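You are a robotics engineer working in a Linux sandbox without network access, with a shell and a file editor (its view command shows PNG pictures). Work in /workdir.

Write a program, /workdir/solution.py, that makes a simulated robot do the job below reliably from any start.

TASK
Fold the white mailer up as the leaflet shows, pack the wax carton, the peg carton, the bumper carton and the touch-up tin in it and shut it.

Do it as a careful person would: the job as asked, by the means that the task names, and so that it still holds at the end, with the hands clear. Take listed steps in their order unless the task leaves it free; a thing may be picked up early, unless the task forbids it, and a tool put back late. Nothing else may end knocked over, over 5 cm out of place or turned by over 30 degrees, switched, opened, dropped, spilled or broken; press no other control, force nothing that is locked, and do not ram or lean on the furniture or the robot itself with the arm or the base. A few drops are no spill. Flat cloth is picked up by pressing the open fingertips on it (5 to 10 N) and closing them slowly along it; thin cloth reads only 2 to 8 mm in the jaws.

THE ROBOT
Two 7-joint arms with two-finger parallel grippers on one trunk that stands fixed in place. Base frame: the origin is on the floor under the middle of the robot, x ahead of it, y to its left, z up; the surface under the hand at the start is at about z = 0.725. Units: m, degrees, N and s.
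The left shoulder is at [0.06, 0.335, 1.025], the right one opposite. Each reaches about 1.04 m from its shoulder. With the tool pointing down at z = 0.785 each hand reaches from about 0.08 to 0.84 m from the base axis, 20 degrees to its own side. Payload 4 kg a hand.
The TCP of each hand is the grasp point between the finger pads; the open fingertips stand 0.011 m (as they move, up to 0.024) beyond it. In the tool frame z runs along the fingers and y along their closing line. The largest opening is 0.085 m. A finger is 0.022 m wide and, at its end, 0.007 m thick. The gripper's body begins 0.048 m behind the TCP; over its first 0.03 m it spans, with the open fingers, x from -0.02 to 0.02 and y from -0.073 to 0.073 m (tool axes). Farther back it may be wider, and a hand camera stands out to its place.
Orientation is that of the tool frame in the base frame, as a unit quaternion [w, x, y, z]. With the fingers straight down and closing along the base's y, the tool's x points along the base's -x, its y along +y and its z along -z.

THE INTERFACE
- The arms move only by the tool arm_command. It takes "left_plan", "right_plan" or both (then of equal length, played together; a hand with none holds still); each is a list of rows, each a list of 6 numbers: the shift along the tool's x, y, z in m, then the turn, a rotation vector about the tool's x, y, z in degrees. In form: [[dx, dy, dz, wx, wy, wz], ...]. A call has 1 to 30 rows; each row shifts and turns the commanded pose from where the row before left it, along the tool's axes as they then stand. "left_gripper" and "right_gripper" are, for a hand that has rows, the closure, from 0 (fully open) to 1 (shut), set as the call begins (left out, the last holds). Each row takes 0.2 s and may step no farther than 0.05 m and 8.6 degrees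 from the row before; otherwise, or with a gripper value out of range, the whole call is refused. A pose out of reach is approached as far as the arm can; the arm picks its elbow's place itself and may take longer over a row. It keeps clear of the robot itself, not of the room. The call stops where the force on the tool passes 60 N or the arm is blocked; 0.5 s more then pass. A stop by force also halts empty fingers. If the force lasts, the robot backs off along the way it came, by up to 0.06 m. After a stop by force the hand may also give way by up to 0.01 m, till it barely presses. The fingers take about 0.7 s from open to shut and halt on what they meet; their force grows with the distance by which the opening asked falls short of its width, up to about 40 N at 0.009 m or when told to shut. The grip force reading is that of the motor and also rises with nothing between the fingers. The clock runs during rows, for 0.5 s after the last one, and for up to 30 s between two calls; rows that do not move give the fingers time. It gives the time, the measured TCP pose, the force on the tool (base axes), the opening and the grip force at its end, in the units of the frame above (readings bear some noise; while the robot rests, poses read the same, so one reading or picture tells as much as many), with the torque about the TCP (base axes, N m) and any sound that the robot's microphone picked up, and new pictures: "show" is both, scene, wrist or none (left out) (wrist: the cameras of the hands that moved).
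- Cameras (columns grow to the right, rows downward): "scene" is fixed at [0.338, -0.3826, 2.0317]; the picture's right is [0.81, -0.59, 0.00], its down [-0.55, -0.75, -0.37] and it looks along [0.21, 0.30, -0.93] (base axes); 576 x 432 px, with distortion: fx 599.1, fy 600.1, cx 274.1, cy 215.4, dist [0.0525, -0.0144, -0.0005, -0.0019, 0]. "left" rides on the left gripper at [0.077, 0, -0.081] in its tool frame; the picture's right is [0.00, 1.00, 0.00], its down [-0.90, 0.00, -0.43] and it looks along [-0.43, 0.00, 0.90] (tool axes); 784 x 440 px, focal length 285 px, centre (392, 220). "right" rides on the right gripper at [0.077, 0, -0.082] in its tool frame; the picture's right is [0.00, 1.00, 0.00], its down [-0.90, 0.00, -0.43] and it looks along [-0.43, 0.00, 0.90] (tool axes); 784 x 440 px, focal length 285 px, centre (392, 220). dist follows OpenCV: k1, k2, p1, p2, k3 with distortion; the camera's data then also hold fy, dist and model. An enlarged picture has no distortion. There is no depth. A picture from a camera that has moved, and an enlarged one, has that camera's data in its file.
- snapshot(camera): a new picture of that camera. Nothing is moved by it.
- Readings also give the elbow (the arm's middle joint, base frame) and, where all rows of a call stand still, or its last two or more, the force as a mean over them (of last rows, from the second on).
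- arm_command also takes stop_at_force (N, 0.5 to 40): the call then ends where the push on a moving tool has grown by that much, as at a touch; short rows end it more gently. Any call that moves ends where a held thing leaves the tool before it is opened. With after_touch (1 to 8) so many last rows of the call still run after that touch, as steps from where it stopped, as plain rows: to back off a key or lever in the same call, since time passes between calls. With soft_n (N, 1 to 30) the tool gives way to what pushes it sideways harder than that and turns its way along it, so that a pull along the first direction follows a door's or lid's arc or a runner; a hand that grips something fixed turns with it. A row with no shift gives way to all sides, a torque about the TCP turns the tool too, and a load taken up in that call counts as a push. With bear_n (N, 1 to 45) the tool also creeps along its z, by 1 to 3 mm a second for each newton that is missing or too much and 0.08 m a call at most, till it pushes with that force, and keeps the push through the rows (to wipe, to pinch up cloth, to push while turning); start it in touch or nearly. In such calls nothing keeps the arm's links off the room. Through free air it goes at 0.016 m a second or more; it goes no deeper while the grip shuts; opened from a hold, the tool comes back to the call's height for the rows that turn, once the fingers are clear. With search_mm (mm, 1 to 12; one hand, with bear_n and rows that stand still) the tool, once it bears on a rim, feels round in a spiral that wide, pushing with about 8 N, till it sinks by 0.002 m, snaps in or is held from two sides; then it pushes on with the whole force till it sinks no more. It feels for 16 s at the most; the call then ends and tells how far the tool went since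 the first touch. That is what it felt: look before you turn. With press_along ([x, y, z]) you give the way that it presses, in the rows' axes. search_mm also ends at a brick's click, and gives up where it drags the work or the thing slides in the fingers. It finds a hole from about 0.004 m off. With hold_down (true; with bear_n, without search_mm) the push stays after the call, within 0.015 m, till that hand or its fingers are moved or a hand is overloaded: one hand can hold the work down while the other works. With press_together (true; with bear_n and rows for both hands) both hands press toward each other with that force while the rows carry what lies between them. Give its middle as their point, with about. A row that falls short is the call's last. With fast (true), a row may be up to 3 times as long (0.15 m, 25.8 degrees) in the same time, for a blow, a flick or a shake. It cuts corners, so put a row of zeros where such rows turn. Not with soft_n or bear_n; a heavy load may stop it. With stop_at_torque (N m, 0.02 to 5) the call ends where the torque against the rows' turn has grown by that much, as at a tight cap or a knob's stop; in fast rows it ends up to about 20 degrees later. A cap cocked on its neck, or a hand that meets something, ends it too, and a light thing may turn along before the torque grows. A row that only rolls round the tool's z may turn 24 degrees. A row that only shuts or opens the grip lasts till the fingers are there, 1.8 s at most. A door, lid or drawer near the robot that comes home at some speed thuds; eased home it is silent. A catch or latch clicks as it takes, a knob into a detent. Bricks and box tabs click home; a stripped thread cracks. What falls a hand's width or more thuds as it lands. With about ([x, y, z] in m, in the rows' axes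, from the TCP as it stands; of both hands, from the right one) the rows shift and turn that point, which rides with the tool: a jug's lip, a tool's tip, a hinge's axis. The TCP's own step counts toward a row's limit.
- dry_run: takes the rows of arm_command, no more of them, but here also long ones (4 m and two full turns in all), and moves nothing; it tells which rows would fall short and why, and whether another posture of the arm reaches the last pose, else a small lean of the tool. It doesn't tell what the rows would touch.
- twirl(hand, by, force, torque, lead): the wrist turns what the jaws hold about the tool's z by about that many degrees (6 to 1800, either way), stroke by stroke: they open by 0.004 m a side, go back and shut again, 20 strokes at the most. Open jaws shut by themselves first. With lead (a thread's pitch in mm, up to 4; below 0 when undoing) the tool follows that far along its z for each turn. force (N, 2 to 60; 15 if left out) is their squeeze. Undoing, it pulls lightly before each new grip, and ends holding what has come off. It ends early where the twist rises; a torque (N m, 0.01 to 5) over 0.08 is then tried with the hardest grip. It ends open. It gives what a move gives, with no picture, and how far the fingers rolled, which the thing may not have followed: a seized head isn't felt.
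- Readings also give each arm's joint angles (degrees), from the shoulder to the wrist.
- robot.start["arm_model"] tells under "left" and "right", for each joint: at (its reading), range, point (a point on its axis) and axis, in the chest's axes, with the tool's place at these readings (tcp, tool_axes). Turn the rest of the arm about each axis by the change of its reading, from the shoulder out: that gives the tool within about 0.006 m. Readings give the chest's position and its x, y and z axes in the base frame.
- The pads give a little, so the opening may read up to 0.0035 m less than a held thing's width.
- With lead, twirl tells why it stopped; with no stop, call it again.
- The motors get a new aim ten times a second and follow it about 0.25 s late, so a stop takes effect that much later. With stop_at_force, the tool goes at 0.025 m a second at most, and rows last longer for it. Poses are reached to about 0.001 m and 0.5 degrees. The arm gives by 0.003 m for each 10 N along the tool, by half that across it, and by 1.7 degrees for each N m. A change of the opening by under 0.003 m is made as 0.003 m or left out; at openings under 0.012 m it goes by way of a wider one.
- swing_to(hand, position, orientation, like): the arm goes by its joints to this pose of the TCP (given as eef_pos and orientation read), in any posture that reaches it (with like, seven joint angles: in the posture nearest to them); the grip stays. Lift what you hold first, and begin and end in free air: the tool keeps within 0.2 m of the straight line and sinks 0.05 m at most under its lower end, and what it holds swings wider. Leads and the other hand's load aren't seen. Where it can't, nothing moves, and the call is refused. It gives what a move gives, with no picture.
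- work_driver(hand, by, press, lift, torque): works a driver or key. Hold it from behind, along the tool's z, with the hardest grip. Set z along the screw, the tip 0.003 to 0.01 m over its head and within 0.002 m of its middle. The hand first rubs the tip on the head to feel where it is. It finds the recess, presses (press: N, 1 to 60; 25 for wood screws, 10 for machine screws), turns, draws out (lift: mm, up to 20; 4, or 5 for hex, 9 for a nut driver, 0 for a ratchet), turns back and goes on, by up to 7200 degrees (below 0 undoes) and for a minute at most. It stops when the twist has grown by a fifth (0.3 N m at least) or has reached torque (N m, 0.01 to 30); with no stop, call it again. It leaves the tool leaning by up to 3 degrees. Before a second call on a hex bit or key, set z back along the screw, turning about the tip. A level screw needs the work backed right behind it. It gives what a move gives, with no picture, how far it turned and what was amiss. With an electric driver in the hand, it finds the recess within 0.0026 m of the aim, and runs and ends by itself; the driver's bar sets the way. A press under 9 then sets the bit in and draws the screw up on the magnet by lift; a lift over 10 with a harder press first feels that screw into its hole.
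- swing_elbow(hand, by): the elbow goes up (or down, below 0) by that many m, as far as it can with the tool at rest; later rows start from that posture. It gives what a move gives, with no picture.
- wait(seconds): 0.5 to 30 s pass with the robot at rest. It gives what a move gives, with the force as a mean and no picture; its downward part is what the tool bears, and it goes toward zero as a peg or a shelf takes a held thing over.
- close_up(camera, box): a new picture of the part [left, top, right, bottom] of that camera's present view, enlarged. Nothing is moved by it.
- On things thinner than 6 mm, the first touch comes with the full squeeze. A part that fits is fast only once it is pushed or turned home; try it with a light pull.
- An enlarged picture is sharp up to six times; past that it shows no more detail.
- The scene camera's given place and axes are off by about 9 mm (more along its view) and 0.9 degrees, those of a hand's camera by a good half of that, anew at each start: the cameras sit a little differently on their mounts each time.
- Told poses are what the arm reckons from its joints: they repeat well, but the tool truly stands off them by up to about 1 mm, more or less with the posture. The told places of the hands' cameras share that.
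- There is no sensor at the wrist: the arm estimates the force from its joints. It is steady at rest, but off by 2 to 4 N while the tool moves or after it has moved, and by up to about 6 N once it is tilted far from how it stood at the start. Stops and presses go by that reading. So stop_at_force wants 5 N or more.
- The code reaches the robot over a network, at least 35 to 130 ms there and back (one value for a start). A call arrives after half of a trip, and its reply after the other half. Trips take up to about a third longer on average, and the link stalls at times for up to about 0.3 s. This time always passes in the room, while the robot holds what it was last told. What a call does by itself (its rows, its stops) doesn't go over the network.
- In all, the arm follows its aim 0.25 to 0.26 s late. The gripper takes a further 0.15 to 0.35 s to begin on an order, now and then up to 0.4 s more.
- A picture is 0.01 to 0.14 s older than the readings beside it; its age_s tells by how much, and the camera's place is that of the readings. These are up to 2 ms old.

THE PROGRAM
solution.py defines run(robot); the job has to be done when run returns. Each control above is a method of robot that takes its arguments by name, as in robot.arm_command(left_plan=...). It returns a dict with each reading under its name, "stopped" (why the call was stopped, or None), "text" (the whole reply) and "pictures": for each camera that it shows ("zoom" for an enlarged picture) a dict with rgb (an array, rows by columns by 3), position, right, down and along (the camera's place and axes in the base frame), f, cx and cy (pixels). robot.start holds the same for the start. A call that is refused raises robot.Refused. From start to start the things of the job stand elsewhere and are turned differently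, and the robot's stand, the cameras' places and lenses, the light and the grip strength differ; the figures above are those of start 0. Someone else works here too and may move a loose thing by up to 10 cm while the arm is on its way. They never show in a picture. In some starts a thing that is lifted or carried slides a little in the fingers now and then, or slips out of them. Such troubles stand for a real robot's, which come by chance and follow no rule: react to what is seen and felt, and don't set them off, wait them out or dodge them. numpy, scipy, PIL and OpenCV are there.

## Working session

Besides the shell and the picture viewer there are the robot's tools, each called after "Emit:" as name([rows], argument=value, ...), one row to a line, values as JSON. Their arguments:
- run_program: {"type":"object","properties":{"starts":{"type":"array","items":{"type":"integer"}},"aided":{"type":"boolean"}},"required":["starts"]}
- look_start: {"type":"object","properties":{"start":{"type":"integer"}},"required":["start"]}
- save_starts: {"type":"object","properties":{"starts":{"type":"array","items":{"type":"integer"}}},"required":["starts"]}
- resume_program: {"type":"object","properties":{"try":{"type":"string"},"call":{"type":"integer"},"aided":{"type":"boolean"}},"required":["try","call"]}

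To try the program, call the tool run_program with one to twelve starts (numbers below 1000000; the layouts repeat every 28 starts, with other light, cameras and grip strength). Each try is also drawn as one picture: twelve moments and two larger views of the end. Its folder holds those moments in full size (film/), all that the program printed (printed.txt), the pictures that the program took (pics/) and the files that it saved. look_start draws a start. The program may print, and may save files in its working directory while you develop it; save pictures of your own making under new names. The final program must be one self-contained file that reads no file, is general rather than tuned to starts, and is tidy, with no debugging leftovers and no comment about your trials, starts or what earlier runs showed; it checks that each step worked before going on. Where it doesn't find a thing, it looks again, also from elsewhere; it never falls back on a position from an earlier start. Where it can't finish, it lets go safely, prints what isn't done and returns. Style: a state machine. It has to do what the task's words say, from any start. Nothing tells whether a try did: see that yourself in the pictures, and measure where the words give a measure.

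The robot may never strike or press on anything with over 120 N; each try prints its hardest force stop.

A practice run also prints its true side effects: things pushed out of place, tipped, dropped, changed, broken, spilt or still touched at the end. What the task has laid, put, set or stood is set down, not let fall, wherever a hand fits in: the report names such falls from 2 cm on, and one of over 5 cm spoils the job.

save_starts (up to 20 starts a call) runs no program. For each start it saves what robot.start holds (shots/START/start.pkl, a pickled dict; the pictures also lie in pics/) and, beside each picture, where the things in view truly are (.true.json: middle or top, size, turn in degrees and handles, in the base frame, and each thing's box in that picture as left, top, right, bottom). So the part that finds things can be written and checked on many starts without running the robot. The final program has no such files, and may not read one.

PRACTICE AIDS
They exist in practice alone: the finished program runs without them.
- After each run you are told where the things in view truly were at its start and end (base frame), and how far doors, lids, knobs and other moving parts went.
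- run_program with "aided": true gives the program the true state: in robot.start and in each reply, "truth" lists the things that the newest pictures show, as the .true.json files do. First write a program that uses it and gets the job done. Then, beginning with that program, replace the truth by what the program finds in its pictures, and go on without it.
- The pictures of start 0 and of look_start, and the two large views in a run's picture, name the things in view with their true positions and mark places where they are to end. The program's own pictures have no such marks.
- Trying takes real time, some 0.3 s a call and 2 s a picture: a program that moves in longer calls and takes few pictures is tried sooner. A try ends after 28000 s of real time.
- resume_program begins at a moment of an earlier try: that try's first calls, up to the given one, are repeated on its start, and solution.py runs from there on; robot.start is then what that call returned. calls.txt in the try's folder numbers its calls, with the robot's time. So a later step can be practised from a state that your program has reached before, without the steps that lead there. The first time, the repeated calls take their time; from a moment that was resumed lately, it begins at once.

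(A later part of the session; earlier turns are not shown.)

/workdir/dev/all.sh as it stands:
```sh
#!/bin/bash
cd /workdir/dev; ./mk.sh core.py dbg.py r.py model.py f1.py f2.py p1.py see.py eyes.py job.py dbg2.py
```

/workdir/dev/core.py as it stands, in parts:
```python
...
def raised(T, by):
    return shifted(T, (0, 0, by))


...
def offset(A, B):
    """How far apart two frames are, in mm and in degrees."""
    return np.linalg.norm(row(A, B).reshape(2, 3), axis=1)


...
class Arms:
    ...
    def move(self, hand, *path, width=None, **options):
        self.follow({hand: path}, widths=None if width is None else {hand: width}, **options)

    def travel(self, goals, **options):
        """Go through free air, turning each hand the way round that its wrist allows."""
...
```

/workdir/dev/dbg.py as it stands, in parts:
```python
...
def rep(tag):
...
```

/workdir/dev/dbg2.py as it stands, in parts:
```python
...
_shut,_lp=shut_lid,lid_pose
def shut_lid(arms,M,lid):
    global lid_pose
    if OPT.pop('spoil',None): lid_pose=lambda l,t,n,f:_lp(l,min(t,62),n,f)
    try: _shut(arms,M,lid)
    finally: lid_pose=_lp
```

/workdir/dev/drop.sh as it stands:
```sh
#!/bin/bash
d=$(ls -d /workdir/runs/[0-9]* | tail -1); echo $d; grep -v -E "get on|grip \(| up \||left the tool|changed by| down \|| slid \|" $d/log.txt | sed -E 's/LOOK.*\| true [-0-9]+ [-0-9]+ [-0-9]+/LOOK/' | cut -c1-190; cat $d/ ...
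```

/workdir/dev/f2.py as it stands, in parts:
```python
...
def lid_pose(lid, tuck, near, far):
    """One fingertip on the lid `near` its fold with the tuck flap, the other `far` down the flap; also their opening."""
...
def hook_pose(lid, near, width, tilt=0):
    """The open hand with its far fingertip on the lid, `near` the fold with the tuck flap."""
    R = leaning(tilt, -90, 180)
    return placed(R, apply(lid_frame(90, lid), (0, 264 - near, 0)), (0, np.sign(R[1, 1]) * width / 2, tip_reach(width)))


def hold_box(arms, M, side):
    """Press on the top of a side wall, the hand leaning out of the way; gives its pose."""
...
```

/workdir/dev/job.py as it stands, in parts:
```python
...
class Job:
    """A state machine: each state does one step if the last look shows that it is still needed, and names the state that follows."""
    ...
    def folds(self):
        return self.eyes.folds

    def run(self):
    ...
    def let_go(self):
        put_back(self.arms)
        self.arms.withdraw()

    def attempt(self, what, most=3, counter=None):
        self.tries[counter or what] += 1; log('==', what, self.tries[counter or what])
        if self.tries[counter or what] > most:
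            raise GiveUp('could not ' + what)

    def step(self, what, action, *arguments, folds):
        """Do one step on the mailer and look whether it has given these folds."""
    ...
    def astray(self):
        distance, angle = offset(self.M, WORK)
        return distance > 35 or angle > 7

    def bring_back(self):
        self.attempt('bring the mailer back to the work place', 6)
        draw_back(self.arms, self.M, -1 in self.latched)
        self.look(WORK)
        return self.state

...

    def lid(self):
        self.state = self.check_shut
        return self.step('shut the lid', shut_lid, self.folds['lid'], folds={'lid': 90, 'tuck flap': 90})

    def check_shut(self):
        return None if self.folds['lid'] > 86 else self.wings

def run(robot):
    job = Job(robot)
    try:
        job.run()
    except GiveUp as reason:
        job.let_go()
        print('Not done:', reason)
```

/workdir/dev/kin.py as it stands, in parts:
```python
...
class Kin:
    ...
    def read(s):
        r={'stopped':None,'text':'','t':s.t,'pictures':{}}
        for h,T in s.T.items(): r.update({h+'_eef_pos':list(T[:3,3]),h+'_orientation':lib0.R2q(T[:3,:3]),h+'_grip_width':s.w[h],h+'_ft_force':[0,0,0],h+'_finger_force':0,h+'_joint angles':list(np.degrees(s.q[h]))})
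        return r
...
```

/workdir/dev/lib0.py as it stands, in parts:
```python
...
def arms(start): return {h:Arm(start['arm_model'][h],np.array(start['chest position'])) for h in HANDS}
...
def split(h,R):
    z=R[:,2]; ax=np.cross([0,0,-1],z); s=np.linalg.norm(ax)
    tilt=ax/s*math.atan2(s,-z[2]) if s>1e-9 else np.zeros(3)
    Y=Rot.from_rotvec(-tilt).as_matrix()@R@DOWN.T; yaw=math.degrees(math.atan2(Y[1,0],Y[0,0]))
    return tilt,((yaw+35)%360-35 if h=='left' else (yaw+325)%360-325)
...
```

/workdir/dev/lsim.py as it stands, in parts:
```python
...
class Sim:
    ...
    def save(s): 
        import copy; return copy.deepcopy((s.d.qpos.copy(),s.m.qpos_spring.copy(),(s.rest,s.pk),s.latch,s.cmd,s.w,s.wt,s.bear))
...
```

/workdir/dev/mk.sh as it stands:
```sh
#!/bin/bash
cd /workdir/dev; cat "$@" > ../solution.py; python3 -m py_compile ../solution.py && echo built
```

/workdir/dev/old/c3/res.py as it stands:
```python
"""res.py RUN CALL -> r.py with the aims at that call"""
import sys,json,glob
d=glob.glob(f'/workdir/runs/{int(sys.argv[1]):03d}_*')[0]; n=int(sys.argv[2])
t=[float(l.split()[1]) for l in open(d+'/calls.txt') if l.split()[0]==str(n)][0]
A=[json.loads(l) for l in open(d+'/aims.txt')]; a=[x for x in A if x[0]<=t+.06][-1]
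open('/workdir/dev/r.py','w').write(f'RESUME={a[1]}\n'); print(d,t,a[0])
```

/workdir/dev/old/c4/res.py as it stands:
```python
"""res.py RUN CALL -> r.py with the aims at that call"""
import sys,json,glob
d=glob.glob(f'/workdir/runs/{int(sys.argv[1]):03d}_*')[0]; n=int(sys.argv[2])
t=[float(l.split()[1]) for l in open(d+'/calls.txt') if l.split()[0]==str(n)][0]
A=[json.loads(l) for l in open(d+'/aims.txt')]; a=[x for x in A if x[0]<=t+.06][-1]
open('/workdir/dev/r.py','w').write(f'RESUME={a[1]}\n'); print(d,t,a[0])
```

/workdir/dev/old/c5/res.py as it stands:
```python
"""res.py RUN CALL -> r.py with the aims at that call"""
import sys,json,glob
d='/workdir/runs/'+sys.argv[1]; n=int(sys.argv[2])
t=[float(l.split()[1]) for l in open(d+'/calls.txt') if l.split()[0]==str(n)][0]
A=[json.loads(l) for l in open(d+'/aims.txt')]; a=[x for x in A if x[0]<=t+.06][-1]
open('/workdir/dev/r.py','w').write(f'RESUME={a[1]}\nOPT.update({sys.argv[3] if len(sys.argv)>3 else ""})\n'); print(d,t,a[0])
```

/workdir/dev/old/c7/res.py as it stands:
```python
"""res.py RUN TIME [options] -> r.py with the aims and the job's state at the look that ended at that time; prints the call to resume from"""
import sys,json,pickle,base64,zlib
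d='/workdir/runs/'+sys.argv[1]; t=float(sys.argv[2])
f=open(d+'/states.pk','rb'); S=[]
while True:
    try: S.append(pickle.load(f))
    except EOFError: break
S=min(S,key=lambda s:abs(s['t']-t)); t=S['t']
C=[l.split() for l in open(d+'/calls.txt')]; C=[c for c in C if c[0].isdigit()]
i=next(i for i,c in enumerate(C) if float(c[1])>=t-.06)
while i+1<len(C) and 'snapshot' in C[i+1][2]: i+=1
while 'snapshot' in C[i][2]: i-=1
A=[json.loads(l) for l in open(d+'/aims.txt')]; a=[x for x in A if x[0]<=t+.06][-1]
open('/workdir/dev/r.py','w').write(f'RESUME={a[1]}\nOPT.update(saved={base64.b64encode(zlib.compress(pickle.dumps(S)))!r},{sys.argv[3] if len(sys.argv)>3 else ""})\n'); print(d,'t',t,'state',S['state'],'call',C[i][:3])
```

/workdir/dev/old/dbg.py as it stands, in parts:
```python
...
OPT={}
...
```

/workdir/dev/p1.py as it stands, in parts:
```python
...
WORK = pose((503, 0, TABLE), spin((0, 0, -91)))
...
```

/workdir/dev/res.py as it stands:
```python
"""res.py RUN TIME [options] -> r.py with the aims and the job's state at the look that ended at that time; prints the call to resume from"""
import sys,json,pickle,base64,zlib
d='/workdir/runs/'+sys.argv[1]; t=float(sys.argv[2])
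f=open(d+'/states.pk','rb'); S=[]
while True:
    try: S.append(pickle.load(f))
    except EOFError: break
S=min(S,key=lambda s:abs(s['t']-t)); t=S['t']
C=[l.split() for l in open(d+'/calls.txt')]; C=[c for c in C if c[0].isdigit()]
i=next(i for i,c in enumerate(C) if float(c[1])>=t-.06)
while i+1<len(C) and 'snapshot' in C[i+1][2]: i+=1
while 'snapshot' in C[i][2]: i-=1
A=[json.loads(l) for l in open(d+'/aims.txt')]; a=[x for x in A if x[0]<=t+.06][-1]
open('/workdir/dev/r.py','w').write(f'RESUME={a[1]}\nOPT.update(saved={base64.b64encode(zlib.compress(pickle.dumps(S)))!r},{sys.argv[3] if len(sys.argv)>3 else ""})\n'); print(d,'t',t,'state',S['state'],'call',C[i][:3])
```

```bash
cd /workdir/dev; ./drop.sh | awk '/shut the lid 1/{p=1} p || /TROUBLE/' | cut -c1-150
```

```text
!! TROUBLE the load is not in the fingers
== shut the lid 1
  917 held | r:w0.0/25 d[2,-5,-12] F[1,2,22] 
  928 behind | l:w84.8 r:w0.0/25 d[1,-5,-11] F[1,2,22] 
  931 45 | l:w85.2 r:w0.0/25 d[1,-5,-11] F[1,2,22] 
  934 over | l:w52.4 r:w0.0/25 d[1,-5,-11] F[2,2,22] 
  936 (46, 60) 52 | l:w52.4 r:w0.0/25 d[1,-5,-11] F[2,2,22] 
  938 (48, 78) 51 | l:w51.6 r:w0.0/24 d[1,-5,-11] F[2,2,22] 
  938 (50, 97) 51 | l:w51.6 r:w0.0/25 d[1,-5,-11] F[2,2,22] 
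  940 (54, 116) 51 | l:w51.6 r:w0.0/25 d[1,-5,-11] F[2,2,22] 
  941 (63, 116) 51 | l:w51.6 r:w0.0/25 d[1,-5,-11] F[2,2,22] 
  942 (71, 110) 51 | l:w51.6 r:w0.0/25 d[1,-5,-11] F[2,2,22] 
  943 upright | l:w59.5 r:w0.0/25 d[1,-5,-11] F[2,2,22] 
  948 pressed | l:w63.1 r:w0.0/25 d[2,-4,-11] F[2,2,20] 
962 LOOK TRUE wax[-65, 3, 11]-89/0 TRUE peg[64, 3, 13]-91/0 TRUE bum[-2, 30, 12]-90/0 TRUE tou[-2, -32, 15]116/0
== shut the lid 2
  980 held | r:w0.0/25 d[2,-5,-12] F[0,1,24] 
  990 behind | l:w85.2 r:w0.0/25 d[1,-5,-12] F[1,1,25] 
  994 45 | l:w85.2 r:w0.0/25 d[1,-5,-12] F[1,1,24] 
  996 over | l:w52.0 r:w0.0/25 d[1,-5,-12] F[1,1,24] 
  998 (46, 60) 52 | l:w52.0 r:w0.0/25 d[1,-5,-12] F[1,1,24] 
  999 (48, 78) 47 | l:w47.3 r:w0.0/25 d[1,-5,-12] F[1,1,24] 
  1000 (50, 97) 41 | l:w41.5 r:w0.0/25 d[1,-5,-11] F[1,1,24] 
  1002 (54, 116) 33 | l:w34.3 d[0,3,-1] F[-3,-6,0] r:w0.0/25 d[1,-5,-11] F[1,1,23] 
  1003 (63, 116) 33 | l:w34.0 d[0,3,-2] r:w0.0/25 d[1,-5,-11] F[1,1,23] 
  1005 (71, 110) 36 | l:w37.6 r:w0.0/25 d[1,-5,-11] F[2,1,23] 
  1007 upright | l:w60.7 r:w0.0/25 d[1,-5,-11] F[2,1,23] 
  1011 pressed | l:w62.8 d[1,-2,-3] F[-1,5,4] r:w0.0/25 d[1,-4,-11] F[1,1,22] 
1025 LOOK TRUE wax[-65, 2, 11]-89/0 TRUE peg[64, 4, 13]-90/0 TRUE bum[-3, 29, 12]-89/0 TRUE tou[-2, -33, 15]117/0
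== shut the lid 3
  1043 held | r:w0.0/25 d[2,-5,-12] F[0,1,23] 
  1053 behind | l:w85.2 r:w0.0/25 d[2,-5,-12] F[0,0,24] 
  1057 45 | l:w85.2 r:w0.0/25 d[2,-5,-12] F[0,1,24] 
  1060 over | l:w52.4 r:w0.0/25 d[2,-5,-12] F[0,1,23] 
  1061 (46, 60) 52 | l:w52.4 r:w0.0/25 d[2,-5,-12] F[0,0,24] 
  1063 (48, 78) 47 | l:w47.5 r:w0.0/25 d[2,-5,-12] F[0,0,24] 
  1064 (50, 97) 41 | l:w40.8 r:w0.0/25 d[2,-5,-12] F[0,1,23] 
  1065 (54, 116) 33 | l:w33.6 r:w0.0/25 d[2,-5,-12] F[0,1,23] 
  1066 (63, 116) 33 | l:w33.6 r:w0.0/25 d[2,-5,-12] F[0,1,23] 
  1067 (71, 110) 36 | l:w36.7 r:w0.0/25 d[2,-5,-12] F[0,1,23] 
  1070 upright | l:w60.0 r:w0.0/25 d[2,-5,-12] F[0,1,23] 
  1073 pressed | l:w63.1 r:w0.0/24 d[2,-5,-11] F[0,1,22] 
1088 LOOK TRUE wax[-65, 1, 11]-89/0 TRUE peg[64, 4, 13]-91/0 TRUE bum[-3, 29, 12]-90/0 TRUE tou[-1, -34, 15]116/0
== bring the mailer back to the work place 1
  1102 wall | l:w0.0/24 
  1108 left | l:w42.4 
1116 LOOK TRUE wax[-69, -2, 11]271/0 TRUE peg[66, -1, 13]268/0 TRUE bum[-2, 27, 12]269/0 TRUE tou[-4, -41, 15]116/0
== bring the mailer back to the work place 2
  1131 wall | l:w0.0/20 
  1139 left | l:w42.4 
1147 LOOK TRUE wax[-71, -4, 11]271/0 TRUE peg[66, -2, 13]266/0 TRUE bum[-2, 27, 12]269/0 TRUE tou[-6, -41, 15]117/0
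== bring the mailer back to the work place 3
  1161 wall | l:w0.0/28 
  1170 left | l:w41.5 
1178 LOOK TRUE wax[-71, -5, 11]271/0 TRUE peg[66, -3, 13]266/0 TRUE bum[-3, 28, 12]269/0 TRUE tou[-7, -40, 15]118/0
== bring the mailer back to the work place 4
  1199 wall | l:w0.0/27 
  1211 left | l:w42.4 
STOP out of reach, approached as far as the arm can: row 14 (row 14: joint 6, 7 at it
   swing left [43.7, 56.1, 103.1, 115.0, -77.4, 117.5, -175.5]
   swing right [-63.7, 62.1, -104.1, 107.1, 36.5, 55.3, 66.7]
1237 LOOK TRUE wax[-71, -4, 11]271/0 TRUE peg[68, -4, 13]265/0 TRUE bum[-2, 28, 12]268/0 TRUE tou[-7, -41, 15]118/0
== bring the mailer back to the work place 5
  1257 wall | l:w0.0/28 
  1271 left | l:w42.4 
STOP out of reach, approached as far as the arm can: row 14 (row 14: joint 6, 7 at it
   swing left [43.3, 56.0, 102.7, 115.0, -77.4, 117.4, -175.4]
   swing right [-65.6, 51.1, -93.2, 106.3, 18.9, 50.0, 83.9]
1295 LOOK TRUE wax[-71, -3, 11]271/0 TRUE peg[69, -4, 13]264/0 TRUE bum[0, 30, 12]267/0 TRUE tou[-8, -41, 15]119/0
== bring the mailer back to the work place 6
STOP out of reach, approached as far as the arm can: row 4 (row 4: joint 4 at its end
!! TROUBLE out of reach, approached as far as the arm can: row 4 (row 4: joint 4 at its end (1 is at the shoulder); short by 0.01 m and 5.0 degrees)
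1327 LOOK TRUE wax[-72, -3, 11]271/0 TRUE peg[69, -5, 13]264/0 TRUE bum[-1, 30, 12]267/0 TRUE tou[-8, -41, 15]118/0
== bring the mailer back to the work place 7
END 2 troubles, state check_shut
Not done: could not bring the mailer back to the work place
```

```bash
cd /workdir/runs; grep -E "LOOK|TROUBLE" 061_start103/log.txt | sed -E 's/TRUE.*//; s/(wax|peg|bum|tou)@.*//' | tail -16 | cut -c1-170; ls 061_start103/film 061_start103/pics | head -16
```

```text
663 LOOK 506.5 -2.5 -91.9 q0.86/1 | true 507 -2 -92 
698 LOOK 506.5 -2.6 -91.9 q0.86/1 | true 507 -2 -92 
733 LOOK 506.6 -2.5 -91.9 q0.87/1 | true 507 -2 -92 
791 LOOK 514.2 -3.1 -91.7 q0.87/2 L=-14 TF=3 LLW=90 | true 514 -3 -92 
854 LOOK 518.6 -3.0 -92.2 q0.85/2 RLW=91 | true 519 -3 -92
904 LOOK 520.4 -2.5 -92.4 q0.76/1 TF=59 | true 520 -2 -92 
962 LOOK 509.4 2.3 -87.0 q0.88/2 L=52 TF=47 | true 509 3 -87 
1025 LOOK 504.1 5.0 -84.5 q0.91/2 | true 504 6 -84 
1088 LOOK 501.7 6.8 -83.3 q0.89/2 L=55 | true 502 7 -83 
1116 LOOK 560.8 -24.5 -97.1 q0.93/2 TF=61 | true 561 -24 -97 
1147 LOOK 606.6 -41.1 -114.2 q0.92/2 | true 606 -40 -114 
1178 LOOK 646.3 -69.2 -131.9 q0.88/2 | true 646 -69 -132 
1237 LOOK 676.1 -106.6 -150.1 q0.93/2 | true 676 -106 -150 
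1295 LOOK 694.5 -150.2 -168.6 q0.91/2 | true 694 -150 -169 
!! TROUBLE out of reach, approached as far as the arm can: row 4 (row 4: joint 4 at its end (1 is at the shoulder); short by 0.01 m and 5.0 degrees)
1327 LOOK 695.0 -151.8 -169.1 q0.90/1 | true 695 -151 -169 
061_start103/film:
00_544s.png
01_605s.png
02_637s.png
03_711s.png
04_749s.png
05_835s.png
06_879s.png
07_975s.png
08_1038s.png
09_1156s.png
10_1229s.png
11_1327s.png

061_start103/pics:
327_left.json
```

```bash
cd /workdir/runs/061_start103; ls pics | tail -50 | tr '\n' ' '; python3 - <<'E'
from PIL import Image
a=[Image.open(f'film/{n}.png') for n in ('07_975s','08_1038s','09_1156s')]
print(a[0].size)
w,h=a[0].size
im=Image.new('RGB',(3*420,330))
for i,x in enumerate(a): im.paste(x.crop((int(w*.28),int(h*.25),int(w*.78),int(h*.77))).resize((420,330)),(i*420,0))
im.save('/tmp/m.png')
E
```

```text
603_right.json 603_right.png 614_left.json 614_left.png 615_right.json 615_right.png 617_left.json 617_left.png 618_right.json 618_right.png 628_left.json 628_left.png 629_right.json 629_right.png 631_left.json 631_left.png 632_right.json 632_right.png 643_left.json 643_left.png 644_right.json 644_right.png 646_left.json 646_left.png 647_right.json 647_right.png 664_left.json 664_left.png 665_right.json 665_right.png 667_left.json 667_left.png 668_right.json 668_right.png 684_left.json 684_left.png 685_right.json 685_right.png 688_left.json 688_left.png 689_right.json 689_right.png 697_left.json 697_left.png 698_right.json 698_right.png 700_left.json 700_left.png 701_right.json 701_right.png (640, 400)
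```

View /tmp/m.png

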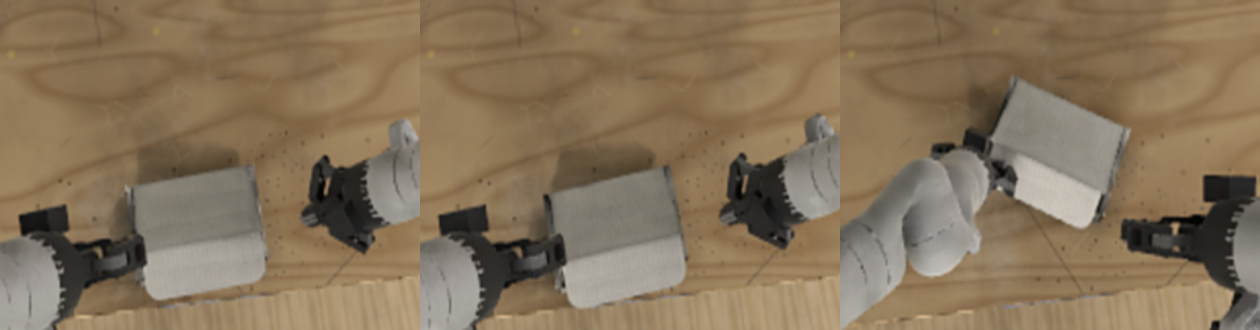

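```bash
cd /workdir/runs; grep -B5 -A7 "the load is not in the fingers$" 061_start103/log.txt | sed -E 's/TRUE.*//' | cut -c1-170 | head -20; grep -E "left the tool|slid|slip" 061_start103/trace.txt | cut -c1-260 | head -5; cd ../dev;  python3 res.py 061_start103 962 "start='lid', watch='.'"; ./all.sh
```

```text
  578 slid | l:w0.0/28 
588 LOOK 506.6 -0.2 -91.9 q0.85/2 FW=90 BW=91 L=-21 LFE=90 LBE=90 LOW=90 LIW=180 RFE=90 RBE=90 RLW=6 ROW=90 RIW=180 | true 507 0 -92 wax@(-60,6,98)
== pack the peg carton 1
  605 grip (45, 180, 8, 0) | l:w44.4/17 
  606 up | l:w44.4/16 
!! TROUBLE the load is not in the fingers
== get on (the load is not in the fingers) 1
625 LOOK 506.7 -0.3 -92.0 q0.84/1 | true 507 0 -92 peg(495,248,179)
== pack the peg carton 2
  636 grip (45, 0, 8, 0) | l:w44.4/17 thud
  638 up | l:w44.4/16 
  645 down | l:w44.4/17 
  654 slid | l:w0.0/28 
34 612.0 arm_c l[-22,54,-74,107,67,65,104] left joints allow a turn about the tool's z of: [80.0, -360.0] heard: thud stopped in row 6 (left hand): the held thing left the tool; the commanded pose is now the measured one
/workdir/runs/061_start103 t 962.0 state check_shut call ['489', '962.0', 's']
built
```

```bash
cd /workdir/dev; cat >> dbg2.py <<'E'
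_lidstate=Job.lid
def _ls(self):
    if OPT.get('lids') is not None:
        if not OPT['lids']: return None
        OPT['lids']-=1; OPT['watch']='.'
    return _lidstate(self)
_ls.__name__='lid'; Job.lid=_ls
E
python3 res.py 052_start103 545 "start='wings', spoil=1, lids=2"; ./all.sh
```

```text
/workdir/runs/052_start103 t 547.6 state roll_sides call ['280', '547.6', 's']
built
```

Emit:
resume_program(try="052_start103", call=280, aided=true)

```text
start 103: the program ran to its end; ended at 839 s after 158 calls; force stops 0; side effects: none; picture: runs/062_start103/film.png
truly, at the start (base frame, m): white mailer middle [0.571, -0.002, 0.726], turned -98.0 degrees; wax carton middle [0.772, 0.29, 0.733], turned -150.0 degrees; white mailer inside top [0.575, -0.003, 0.728], turned -98.0 degrees; peg carton middle [0.577, 0.382, 0.735], turned -46.0 degrees; bumper carton middle [0.733, -0.36, 0.734], turned 154.0 degrees; touch-up tin middle [0.618, -0.316, 0.737], turned 24.0 degrees; white mailer left front ear middle [0.491, 0.145, 0.726], turned to -0.0 degrees (shut 90.0, open 0.0); white mailer left wall top middle [0.595, 0.176, 0.726], turned to 0.0 degrees (shut 90.0, open 0.0); white mailer left inner wall middle [0.6, 0.212, 0.726], turned to 0.0 degrees (shut 90.0, open 0.0); white mailer left outer wall middle [0.59, 0.139, 0.726], turned to 0.0 degrees (shut 90.0, open 0.0); white mailer right inner wall middle [0.542, -0.217, 0.726], turned to 0.0 degrees (shut 90.0, open 0.0); white mailer right wall top middle [0.547, -0.181, 0.726], turned to 0.0 degrees (shut 90.0, open 0.0); white mailer right outer wall middle [0.552, -0.144, 0.726], turned to 0.0 degrees (shut 90.0, open 0.0); white mailer right front ear middle [0.454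, -0.123, 0.726], turned to -0.0 degrees (shut 90.0, open 0.0); white mailer front wall middle [0.471, 0.011, 0.726], turned to 0.0 degrees (shut 90.0, open 0.0); white mailer left back ear middle [0.687, 0.118, 0.726], turned to 0.0 degrees (shut 90.0, open 0.0)
truly, at the end (base frame, m): white mailer middle [0.504, 0.003, 0.726], turned -86.0 degrees; wax carton middle [0.772, 0.29, 0.733], turned -150.0 degrees; peg carton middle [0.577, 0.382, 0.735], turned -46.0 degrees; bumper carton middle [0.733, -0.36, 0.734], turned 154.0 degrees; touch-up tin middle [0.599, -0.34, 0.737], turned 25.0 degrees; white mailer tuck flap middle [0.433, -0.002, 0.862], turned to 45.9 degrees (shut 90.0, open 0.0); white mailer left lid wing middle [0.494, 0.099, 0.811], turned to 90.3 degrees (shut 90.0, open 0.0); white mailer right lid wing middle [0.507, -0.094, 0.811], turned to 90.5 degrees (shut 90.0, open 0.0); white mailer lid middle [0.516, 0.004, 0.831], turned to 54.3 degrees (shut 90.0, open 0.0); white mailer left wall top middle [0.497, 0.108, 0.795], turned to 88.8 degrees (shut 90.0, open 0.0); white mailer right wall top middle [0.511, -0.102, 0.794], turned to 91.2 degrees (shut 90.0, open 0.0); white mailer left outer wall middle [0.496, 0.111, 0.761], turned to 89.6 degrees (shut 90.0, open 0.0); white mailer left inner wall middle [0.497, 0.104, 0.761], turned to 90.6 degrees (shut 90.0, open 0.0); white mailer right outer wall middle [0.511, -0.105, 0.761], turned to 89.6 degrees (shut 90.0, open 0.0); white mailer front wall middle [0.438, -0.002, 0.76], turned to 90.9 degrees (shut 90.0, open 0.0); white mailer back wall middle [0.57, 0.007, 0.761], turned to 91.1 degrees (shut 90.0, open 0.0)
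truly, parts that move: white mailer left front ear turns from 90 (shut) to 0 (open) degrees: -0 at the start, -0 to 89.6 on the way, 89.6 at the end; white mailer left wall top turns from 90 (shut) to 0 (open) degrees: 0 at the start, 0 to 90.2 on the way, 88.8 at the end; white mailer left inner wall turns from 90 (shut) to 0 (open) degrees: 0 at the start, 0 to 90.6 on the way, 90.6 at the end; white mailer left outer wall turns from 90 (shut) to 0 (open) degrees: 0 at the start, 0 to 89.8 on the way, 89.6 at the end; white mailer right inner wall turns from 90 (shut) to 0 (open) degrees: 0 at the start, 0 to 88.2 on the way, 88.2 at the end; white mailer right wall top turns from 90 (shut) to 0 (open) degrees: 0 at the start, 0 to 93.3 on the way, 91.2 at the end; white mailer right outer wall turns from 90 (shut) to 0 (open) degrees: 0 at the start, 0 to 90 on the way, 89.6 at the end; white mailer right front ear turns from 90 (shut) to 0 (open) degrees: -0 at the start, -0 to 89.6 on the way, 89.6 at the end
```

```bash
cd /workdir/dev; ./drop.sh | awk '/shut the lid 1/{p=1} p || /TROUBLE/' | sed -E 's/ r:w0.0[^|]*//' | cut -c1-150
```

```text
== shut the lid 1
  727 held ||| 518 -5 1 -92 RWT=91 ROW=90 RIW=88 RLW=91 FW=90 BW=90 L=-12 TF=59 LWT=89 LIW=90 
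  737 behind | l:w84.8|| 518 -5 0 -92 TF=70 L=-15 LLW=90 
  741 45 | l:w85.2|| 518 -5 0 -92 TF=59 L=42 
  744 over | l:w52.4|| 516 -4 1 -92  
  745 (46, 60) 52 | l:w52.4|| 516 -4 0 -92 TF=62 
  747 (48, 78) 51 | l:w52.0|| 516 -4 0 -92 TF=66 L=45 
  748 (50, 97) 51 | l:w52.0|| 516 -4 0 -92 L=47 
  749 (54, 116) 51 | l:w52.0|| 516 -4 0 -92 L=51 
  751 (63, 116) 51 | l:w52.0|| 516 -4 0 -92 L=60 
  752 (71, 110) 51 | l:w52.0|| 516 -4 0 -92 TF=68 L=69 
  754 upright | l:w60.0|| 516 -4 0 -92 TF=59 
  758 pressed | l:w62.4/4 d[-1,-2,-4] F[-1,3,9]|| 506 -1 0 -87 TF=45 
774 LOOK
== shut the lid 2
  792 held ||| 506 1 1 -87 L=52 LOW=90 
  802 behind | l:w85.2|| 506 1 1 -87  
  806 45 | l:w85.2|| 506 1 1 -87  
  809 over | l:w52.4|| 506 1 1 -87  
  810 (46, 60) 52 | l:w52.4|| 506 1 1 -87  
  812 (48, 78) 47 | l:w47.5|| 506 1 0 -87 TF=54 L=54 
  813 (50, 97) 41 | l:w40.8|| 506 1 0 -87 TF=64 L=62 BW=88 
  815 (54, 116) 33 | l:w33.6|| 515 -1 0 -91 TF=68 L=69 
  816 (63, 116) 33 | l:w33.6|| 515 -1 1 -91 L=76 
  817 (71, 110) 36 | l:w36.7|| 515 -1 1 -91 L=82 
  820 upright | l:w60.0|| 515 -1 0 -91 TF=59 L=72 BW=91 
  824 pressed | l:w63.1 F[-2,3,5]|| 504 3 0 -86 TF=44 
839 LOOK
END 0 troubles, state None
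```

```bash
cd /workdir/dev; python3 - <<'E'
s=open('f2.py').read()
a=s.index("def shut_lid(")
s=s[:a]+'''def tuck_in(arms, M, lid, tuck):
    """Draw the lid half way down, pinch its fold with the tuck flap and guide the flap in behind the front wall."""
    hook = lambda angle: M @ hook_pose(angle, 20, 84)
    behind, half = min(lid, -5) - 10, max(lid + 3, 45)
    arms.travel({'left': raised(hook(behind), 120)}, widths={'left': 84})
    arms.move('left', hook(behind), step=25); rep('behind')
    arms.move('left', *map(hook, np.linspace(behind, half, 14)), step=15, rest=1); rep('45')
    arms.move('left', M @ hook_pose(half, 26, 84, -26), rest=1)
    arms.move('left', M @ hook_pose(half, 28, 52, -26), width=52, rest=2); rep('over')
    for angle, bend in ((46, min(tuck, 60)), (48, 78), (50, 97), (54, 116), (63, 116), (71, 110)):
        T, width = lid_pose(max(angle, half + 1), bend, 28, 30)
        arms.move('left', M @ T, width=width, rest=1); rep(f'{angle} {bend:.0f} {width:.0f}')


def shut_lid(arms, M, lid, tuck):
    """While the right hand holds the box, the left tucks the flap in, unless it is in already, and presses the lid home."""
    H = hold_box(arms, M, 1)
    on_lid = lambda angle: M @ hook_pose(angle, 32, 60, -6)
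    if lid < 62:
        tuck_in(arms, M, lid, tuck)
    else:
        arms.travel({'left': raised(on_lid(72), 100)})
    arms.move('left', on_lid(72), width=60, rest=1); rep('upright')
    arms.move('left', *map(on_lid, (80, 86, 90)), step=8, rest=1); rep('down')
    arms.move('left', raised(on_lid(90), -14), step=5, rest=2); rep('pressed')
    let_go(arms, 'left', on_lid(90), 120)
    let_go(arms, 'right', H, 100)
'''
open('f2.py','w').write(s)
s=open('job.py').read()
a=s.index("    def lid(self):"); b=s.index("\n\ndef run(robot)")
s=s[:a]+'''    def lid(self):
        if self.folds['lid'] > 86:
            return None
        return self.step('shut the lid', shut_lid, self.folds['lid'], self.folds['tuck flap'], folds={'lid': 90, 'tuck flap': 90})
'''+s[b:]
s=s.replace('''        distance, angle = offset(self.M, WORK)
        return distance > 35 or angle > 7
''','''        """Whether the mailer has left the work place, and the lid is not in the way of the grip that would bring it back."""
        distance, angle = offset(self.M, WORK)
        return (distance > 35 or angle > 7) and self.folds['lid'] < 15
''').replace("work place', 6)\n        draw_back","work place', 4)\n        draw_back")
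open('job.py','w').write(s)
s=open('dbg2.py').read()
s=s.replace("def shut_lid(arms,M,lid):","def shut_lid(arms,M,lid,tuck):").replace("_shut(arms,M,lid)","_shut(arms,M,lid,tuck)")
open('dbg2.py','w').write(s)
E
python3 res.py 062_start103 774 "start='lid', lids=2"; ./all.sh
```

```text
/workdir/runs/062_start103 t 774.2 state check_shut call ['395', '774.2', 's']
built
```

Emit:
resume_program(try="062_start103", call=395, aided=true)

```text
start 103: the program ran to its end; ended at 832 s after 41 calls; force stops 0; side effects: none; picture: runs/063_start103/film.png
truly, at the start (base frame, m): white mailer middle [0.571, -0.002, 0.726], turned -98.0 degrees; wax carton middle [0.772, 0.29, 0.733], turned -150.0 degrees; white mailer inside top [0.575, -0.003, 0.728], turned -98.0 degrees; peg carton middle [0.577, 0.382, 0.735], turned -46.0 degrees; bumper carton middle [0.733, -0.36, 0.734], turned 154.0 degrees; touch-up tin middle [0.618, -0.316, 0.737], turned 24.0 degrees; white mailer left front ear middle [0.491, 0.145, 0.726], turned to -0.0 degrees (shut 90.0, open 0.0); white mailer left wall top middle [0.595, 0.176, 0.726], turned to 0.0 degrees (shut 90.0, open 0.0); white mailer left inner wall middle [0.6, 0.212, 0.726], turned to 0.0 degrees (shut 90.0, open 0.0); white mailer left outer wall middle [0.59, 0.139, 0.726], turned to 0.0 degrees (shut 90.0, open 0.0); white mailer right inner wall middle [0.542, -0.217, 0.726], turned to 0.0 degrees (shut 90.0, open 0.0); white mailer right wall top middle [0.547, -0.181, 0.726], turned to 0.0 degrees (shut 90.0, open 0.0); white mailer right outer wall middle [0.552, -0.144, 0.726], turned to 0.0 degrees (shut 90.0, open 0.0); white mailer right front ear middle [0.454, -0.123,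 0.726], turned to -0.0 degrees (shut 90.0, open 0.0); white mailer front wall middle [0.471, 0.011, 0.726], turned to 0.0 degrees (shut 90.0, open 0.0); white mailer left back ear middle [0.687, 0.118, 0.726], turned to 0.0 degrees (shut 90.0, open 0.0)
truly, at the end (base frame, m): wax carton middle [0.772, 0.29, 0.733], turned -150.0 degrees; peg carton middle [0.577, 0.382, 0.735], turned -46.0 degrees; bumper carton middle [0.733, -0.36, 0.734], turned 154.0 degrees; touch-up tin middle [0.599, -0.34, 0.737], turned 25.0 degrees; white mailer left wall top middle [0.502, 0.106, 0.795], turned to 88.8 degrees (shut 90.0, open 0.0); white mailer right wall top middle [0.512, -0.105, 0.794], turned to 91.2 degrees (shut 90.0, open 0.0); white mailer lid middle [0.507, 0.0, 0.792], turned to 90.9 degrees (shut 90.0, open 0.0); white mailer left lid wing middle [0.502, 0.097, 0.767], turned to 90.3 degrees (shut 90.0, open 0.0); white mailer right lid wing middle [0.512, -0.096, 0.767], turned to 90.5 degrees (shut 90.0, open 0.0); white mailer left outer wall middle [0.502, 0.109, 0.761], turned to 89.6 degrees (shut 90.0, open 0.0); white mailer left inner wall middle [0.502, 0.102, 0.761], turned to 90.6 degrees (shut 90.0, open 0.0); white mailer right outer wall middle [0.512, -0.108, 0.761], turned to 89.6 degrees (shut 90.0, open 0.0); white mailer right inner wall middle [0.512, -0.101, 0.761], turned to 88.2 degrees (shut 90.0, open 0.0); white mailer front wall middle [0.44, -0.003, 0.76], turned to 89.2 degrees (shut 90.0, open 0.0); white mailer tuck flap middle [0.443, -0.003, 0.759], turned to 88.7 degrees (shut 90.0, open 0.0); white mailer back wall middle [0.573, 0.004, 0.761], turned to 91.1 degrees (shut 90.0, open 0.0)
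truly, parts that move: white mailer left front ear turns from 90 (shut) to 0 (open) degrees: -0 at the start, -0 to 89.6 on the way, 89.6 at the end; white mailer left wall top turns from 90 (shut) to 0 (open) degrees: 0 at the start, 0 to 90.2 on the way, 88.8 at the end; white mailer left inner wall turns from 90 (shut) to 0 (open) degrees: 0 at the start, 0 to 90.6 on the way, 90.6 at the end; white mailer left outer wall turns from 90 (shut) to 0 (open) degrees: 0 at the start, 0 to 89.8 on the way, 89.6 at the end; white mailer right inner wall turns from 90 (shut) to 0 (open) degrees: 0 at the start, 0 to 88.2 on the way, 88.2 at the end; white mailer right wall top turns from 90 (shut) to 0 (open) degrees: 0 at the start, 0 to 93.3 on the way, 91.2 at the end; white mailer right outer wall turns from 90 (shut) to 0 (open) degrees: 0 at the start, 0 to 90 on the way, 89.6 at the end; white mailer right front ear turns from 90 (shut) to 0 (open) degrees: -0 at the start, -0 to 89.6 on the way, 89.6 at the end
```

```bash
cd /workdir/dev; ./drop.sh | sed -E 's/ r:w0.0[^|]*//' | cut -c1-150
```

```text
/workdir/runs/063_start103
== shut the lid 1
  786 held ||| 506 1 1 -87 RLW=90 RWT=91 RFE=90 ROW=90 RIW=88 L=52 FW=91 TF=46 BW=91 LLW=90 
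  796 behind | l:w85.2|| 506 1 1 -87  
  800 45 | l:w85.2|| 506 1 1 -87 LWT=89 
  803 over | l:w52.4|| 506 1 1 -87 L=53 
  804 46 48 54 | l:w55.2|| 506 1 1 -87 TF=49 
  806 48 78 47 | l:w47.5|| 506 1 0 -87 TF=69 L=59 
  808 50 97 41 | l:w41.3|| 506 1 0 -87 TF=86 L=61 
  809 54 116 33 | l:w33.6|| 506 0 1 -87 TF=103 
  811 63 116 33 | l:w33.6 F[-3,-6,1]|| 507 0 0 -87 L=69 
  812 71 110 36 | l:w36.7|| 507 0 0 -87 TF=100 L=74 
  814 upright | l:w60.0|| 507 0 0 -87  
  818 pressed | l:w62.4/5 d[0,-6,-6] F[-3,6,12]|| 507 0 0 -87  
832 LOOK LFE=90 wax(772,289,30) peg(578,383,134) bum(733,-360,-26) tou(600,-341,0)
END 0 troubles, state None
```

```bash
cd /workdir/dev; for d in ../runs/052_*; do awk '/== stand the front/{p=1} p&&/LOOK/{print; exit}' $d/log.txt | grep -o -E "FW=[0-9]+" | tr '\n' ' '; awk '/== stand the front/{exit} /LOOK/{print}' $d/log.txt | sed 's/|.*//' | grep -o -E "FW=[0-9]+" | tail -1; done | tr '\n' ';'; echo
python3 - <<'E'
s=open('job.py').read()
a=s.index("def run(robot):")
s=s[:a]+'''def run(robot):
    job = Job(robot)
    try:
        job.run()
    except (GiveUp, ValueError) as reason:
        job.let_go()
        print(f'Stopped: {reason}.  Not done: {job.undone()}.')
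'''
s=s.replace('''    def attempt(self''','''    def undone(self):
        folding = ['folding the mailer up'] if len(self.latched) < 2 else []
        packing = [f'packing the {item.name}' for item in self.items if item not in self.packed]
        return ', '.join([*folding, *packing, 'shutting the lid'])

    def attempt(self''')
open('job.py','w').write(s)
E
cat > final.py <<'E'
"""final.py -> ../solution.py without the debugging parts"""
import re,ast
s=''.join(open(n+'.py').read() for n in 'core model f1 f2 p1 see eyes job'.split())
out=[]
for l in s.split('\n'):
    if re.match(r"\s*(rep\(|log\(|DBG|if miss\[0\] > 2.2: log)",l): continue
    out.append(re.sub(r"; (rep\(|log\(|DBG\[).*$","",l))
s='\n'.join(out).rstrip('\n')+'\n'
assert not re.search(r"\brep\(|\blog\(|DBG|OPT|truth",s)
ast.parse(s); open('../solution.py','w').write(s)
print(len(out),'lines; long:',[(i+1,len(l)) for i,l in enumerate(out) if len(l)>130])
E
python3 final.py; python3 -m pyflakes ../solution.py 2>&1 | head; awk 'length>130' ../solution.py
```

```text
FW=87 FW=82;FW=87 FW=82;FW=87 FW=81;FW=87 FW=81;FW=87 FW=81;FW=87 FW=81;FW=87 FW=82;FW=89 FW=83;FW=87 FW=82;FW=87 FW=81;FW=87 FW=82;FW=88 FW=82;
1559 lines; long: [(230, 138), (275, 136), (286, 136), (751, 134), (819, 132), (842, 140), (865, 137), (918, 135), (972, 131), (1071, 149), (1099, 143), (1185, 132), (1292, 131), (1318, 133), (1450, 134), (1544, 138)]
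python3.13: No module named pyflakes
        self.reading = self.call('swing_to', hand=hand, position=(T[:3, 3] / 1000).tolist(), orientation=[w, x, y, z], like=list(posture))
    """Each panel of the flat blank as (parent, point on its hinge, hinge's direction, outline); x is to the right, y toward the lid."""
                ('lid wing', 'lid', 97, [(97, 137), (112, 140), (127, 150.5), (142, 168.5), (156.6, 192), (156.6, 237.3), (97, 258.5)]),
    return [placed(spin((0, 0, turn * share)) @ M[:3, :3], middle(share), (0, 90, 0)) for share in np.linspace(0, 1, count + 1)], turn
    last_joint = 20 + math.hypot(ahead, aside) / 5 + sign * (math.degrees(math.atan2(aside, ahead)) - Arms.tilt_and_yaw(hand, T)[3])
    return min(((*turn, pitch, roll) for turn in turns for pitch in (8, 18, 28, 38, -18, -28, -38) for roll in (0, 5, -5, 9, -9)), key=cost)
            and all(np.linalg.norm(spot - other.frame[:3, 3]) > item.radius + other.radius + 28 for other in items if other is not item)]
    """While one hand holds the box, the other presses on an item that leaves no room for a grip and draws it to `goal`, bit by bit."""
    """A hand camera's picture.  `card` is 1 on card, -1 on colour and 0 where it is too dark to tell or the background is pale."""
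    return found, out[found], (at * out).sum(1)[found] + place - crease[found], found.sum() / max(1, (on_rim & (sampled(view.clear, at) > .9)).sum())
            change = -np.linalg.solve(slopes.T * weight @ slopes + np.diag(spread[free] ** -2.), slopes.T * weight @ miss + off / spread[free])
                              options={'initial_simplex': start + np.eye(len(start) + 1, len(start)) * 12, 'xatol': .1, 'fatol': 1})
                item.frame = min((frame @ pose(R=spin((0, 0, turn))) for turn in (0, 180)), key=lambda F: offset(F, item.frame)[1])
    """A state machine: each state does one step if the last look shows that it is still needed, and names the state that follows."""
        return self.step('raise the front wall', raise_front, folds={'front wall': 86, 'left front ear': -38, 'right front ear': -38})
        return self.step('fold the tuck flap', bend_tuck, self.folds['lid'], self.folds['tuck flap'], folds={'tuck flap': 59, 'lid': -13})
```

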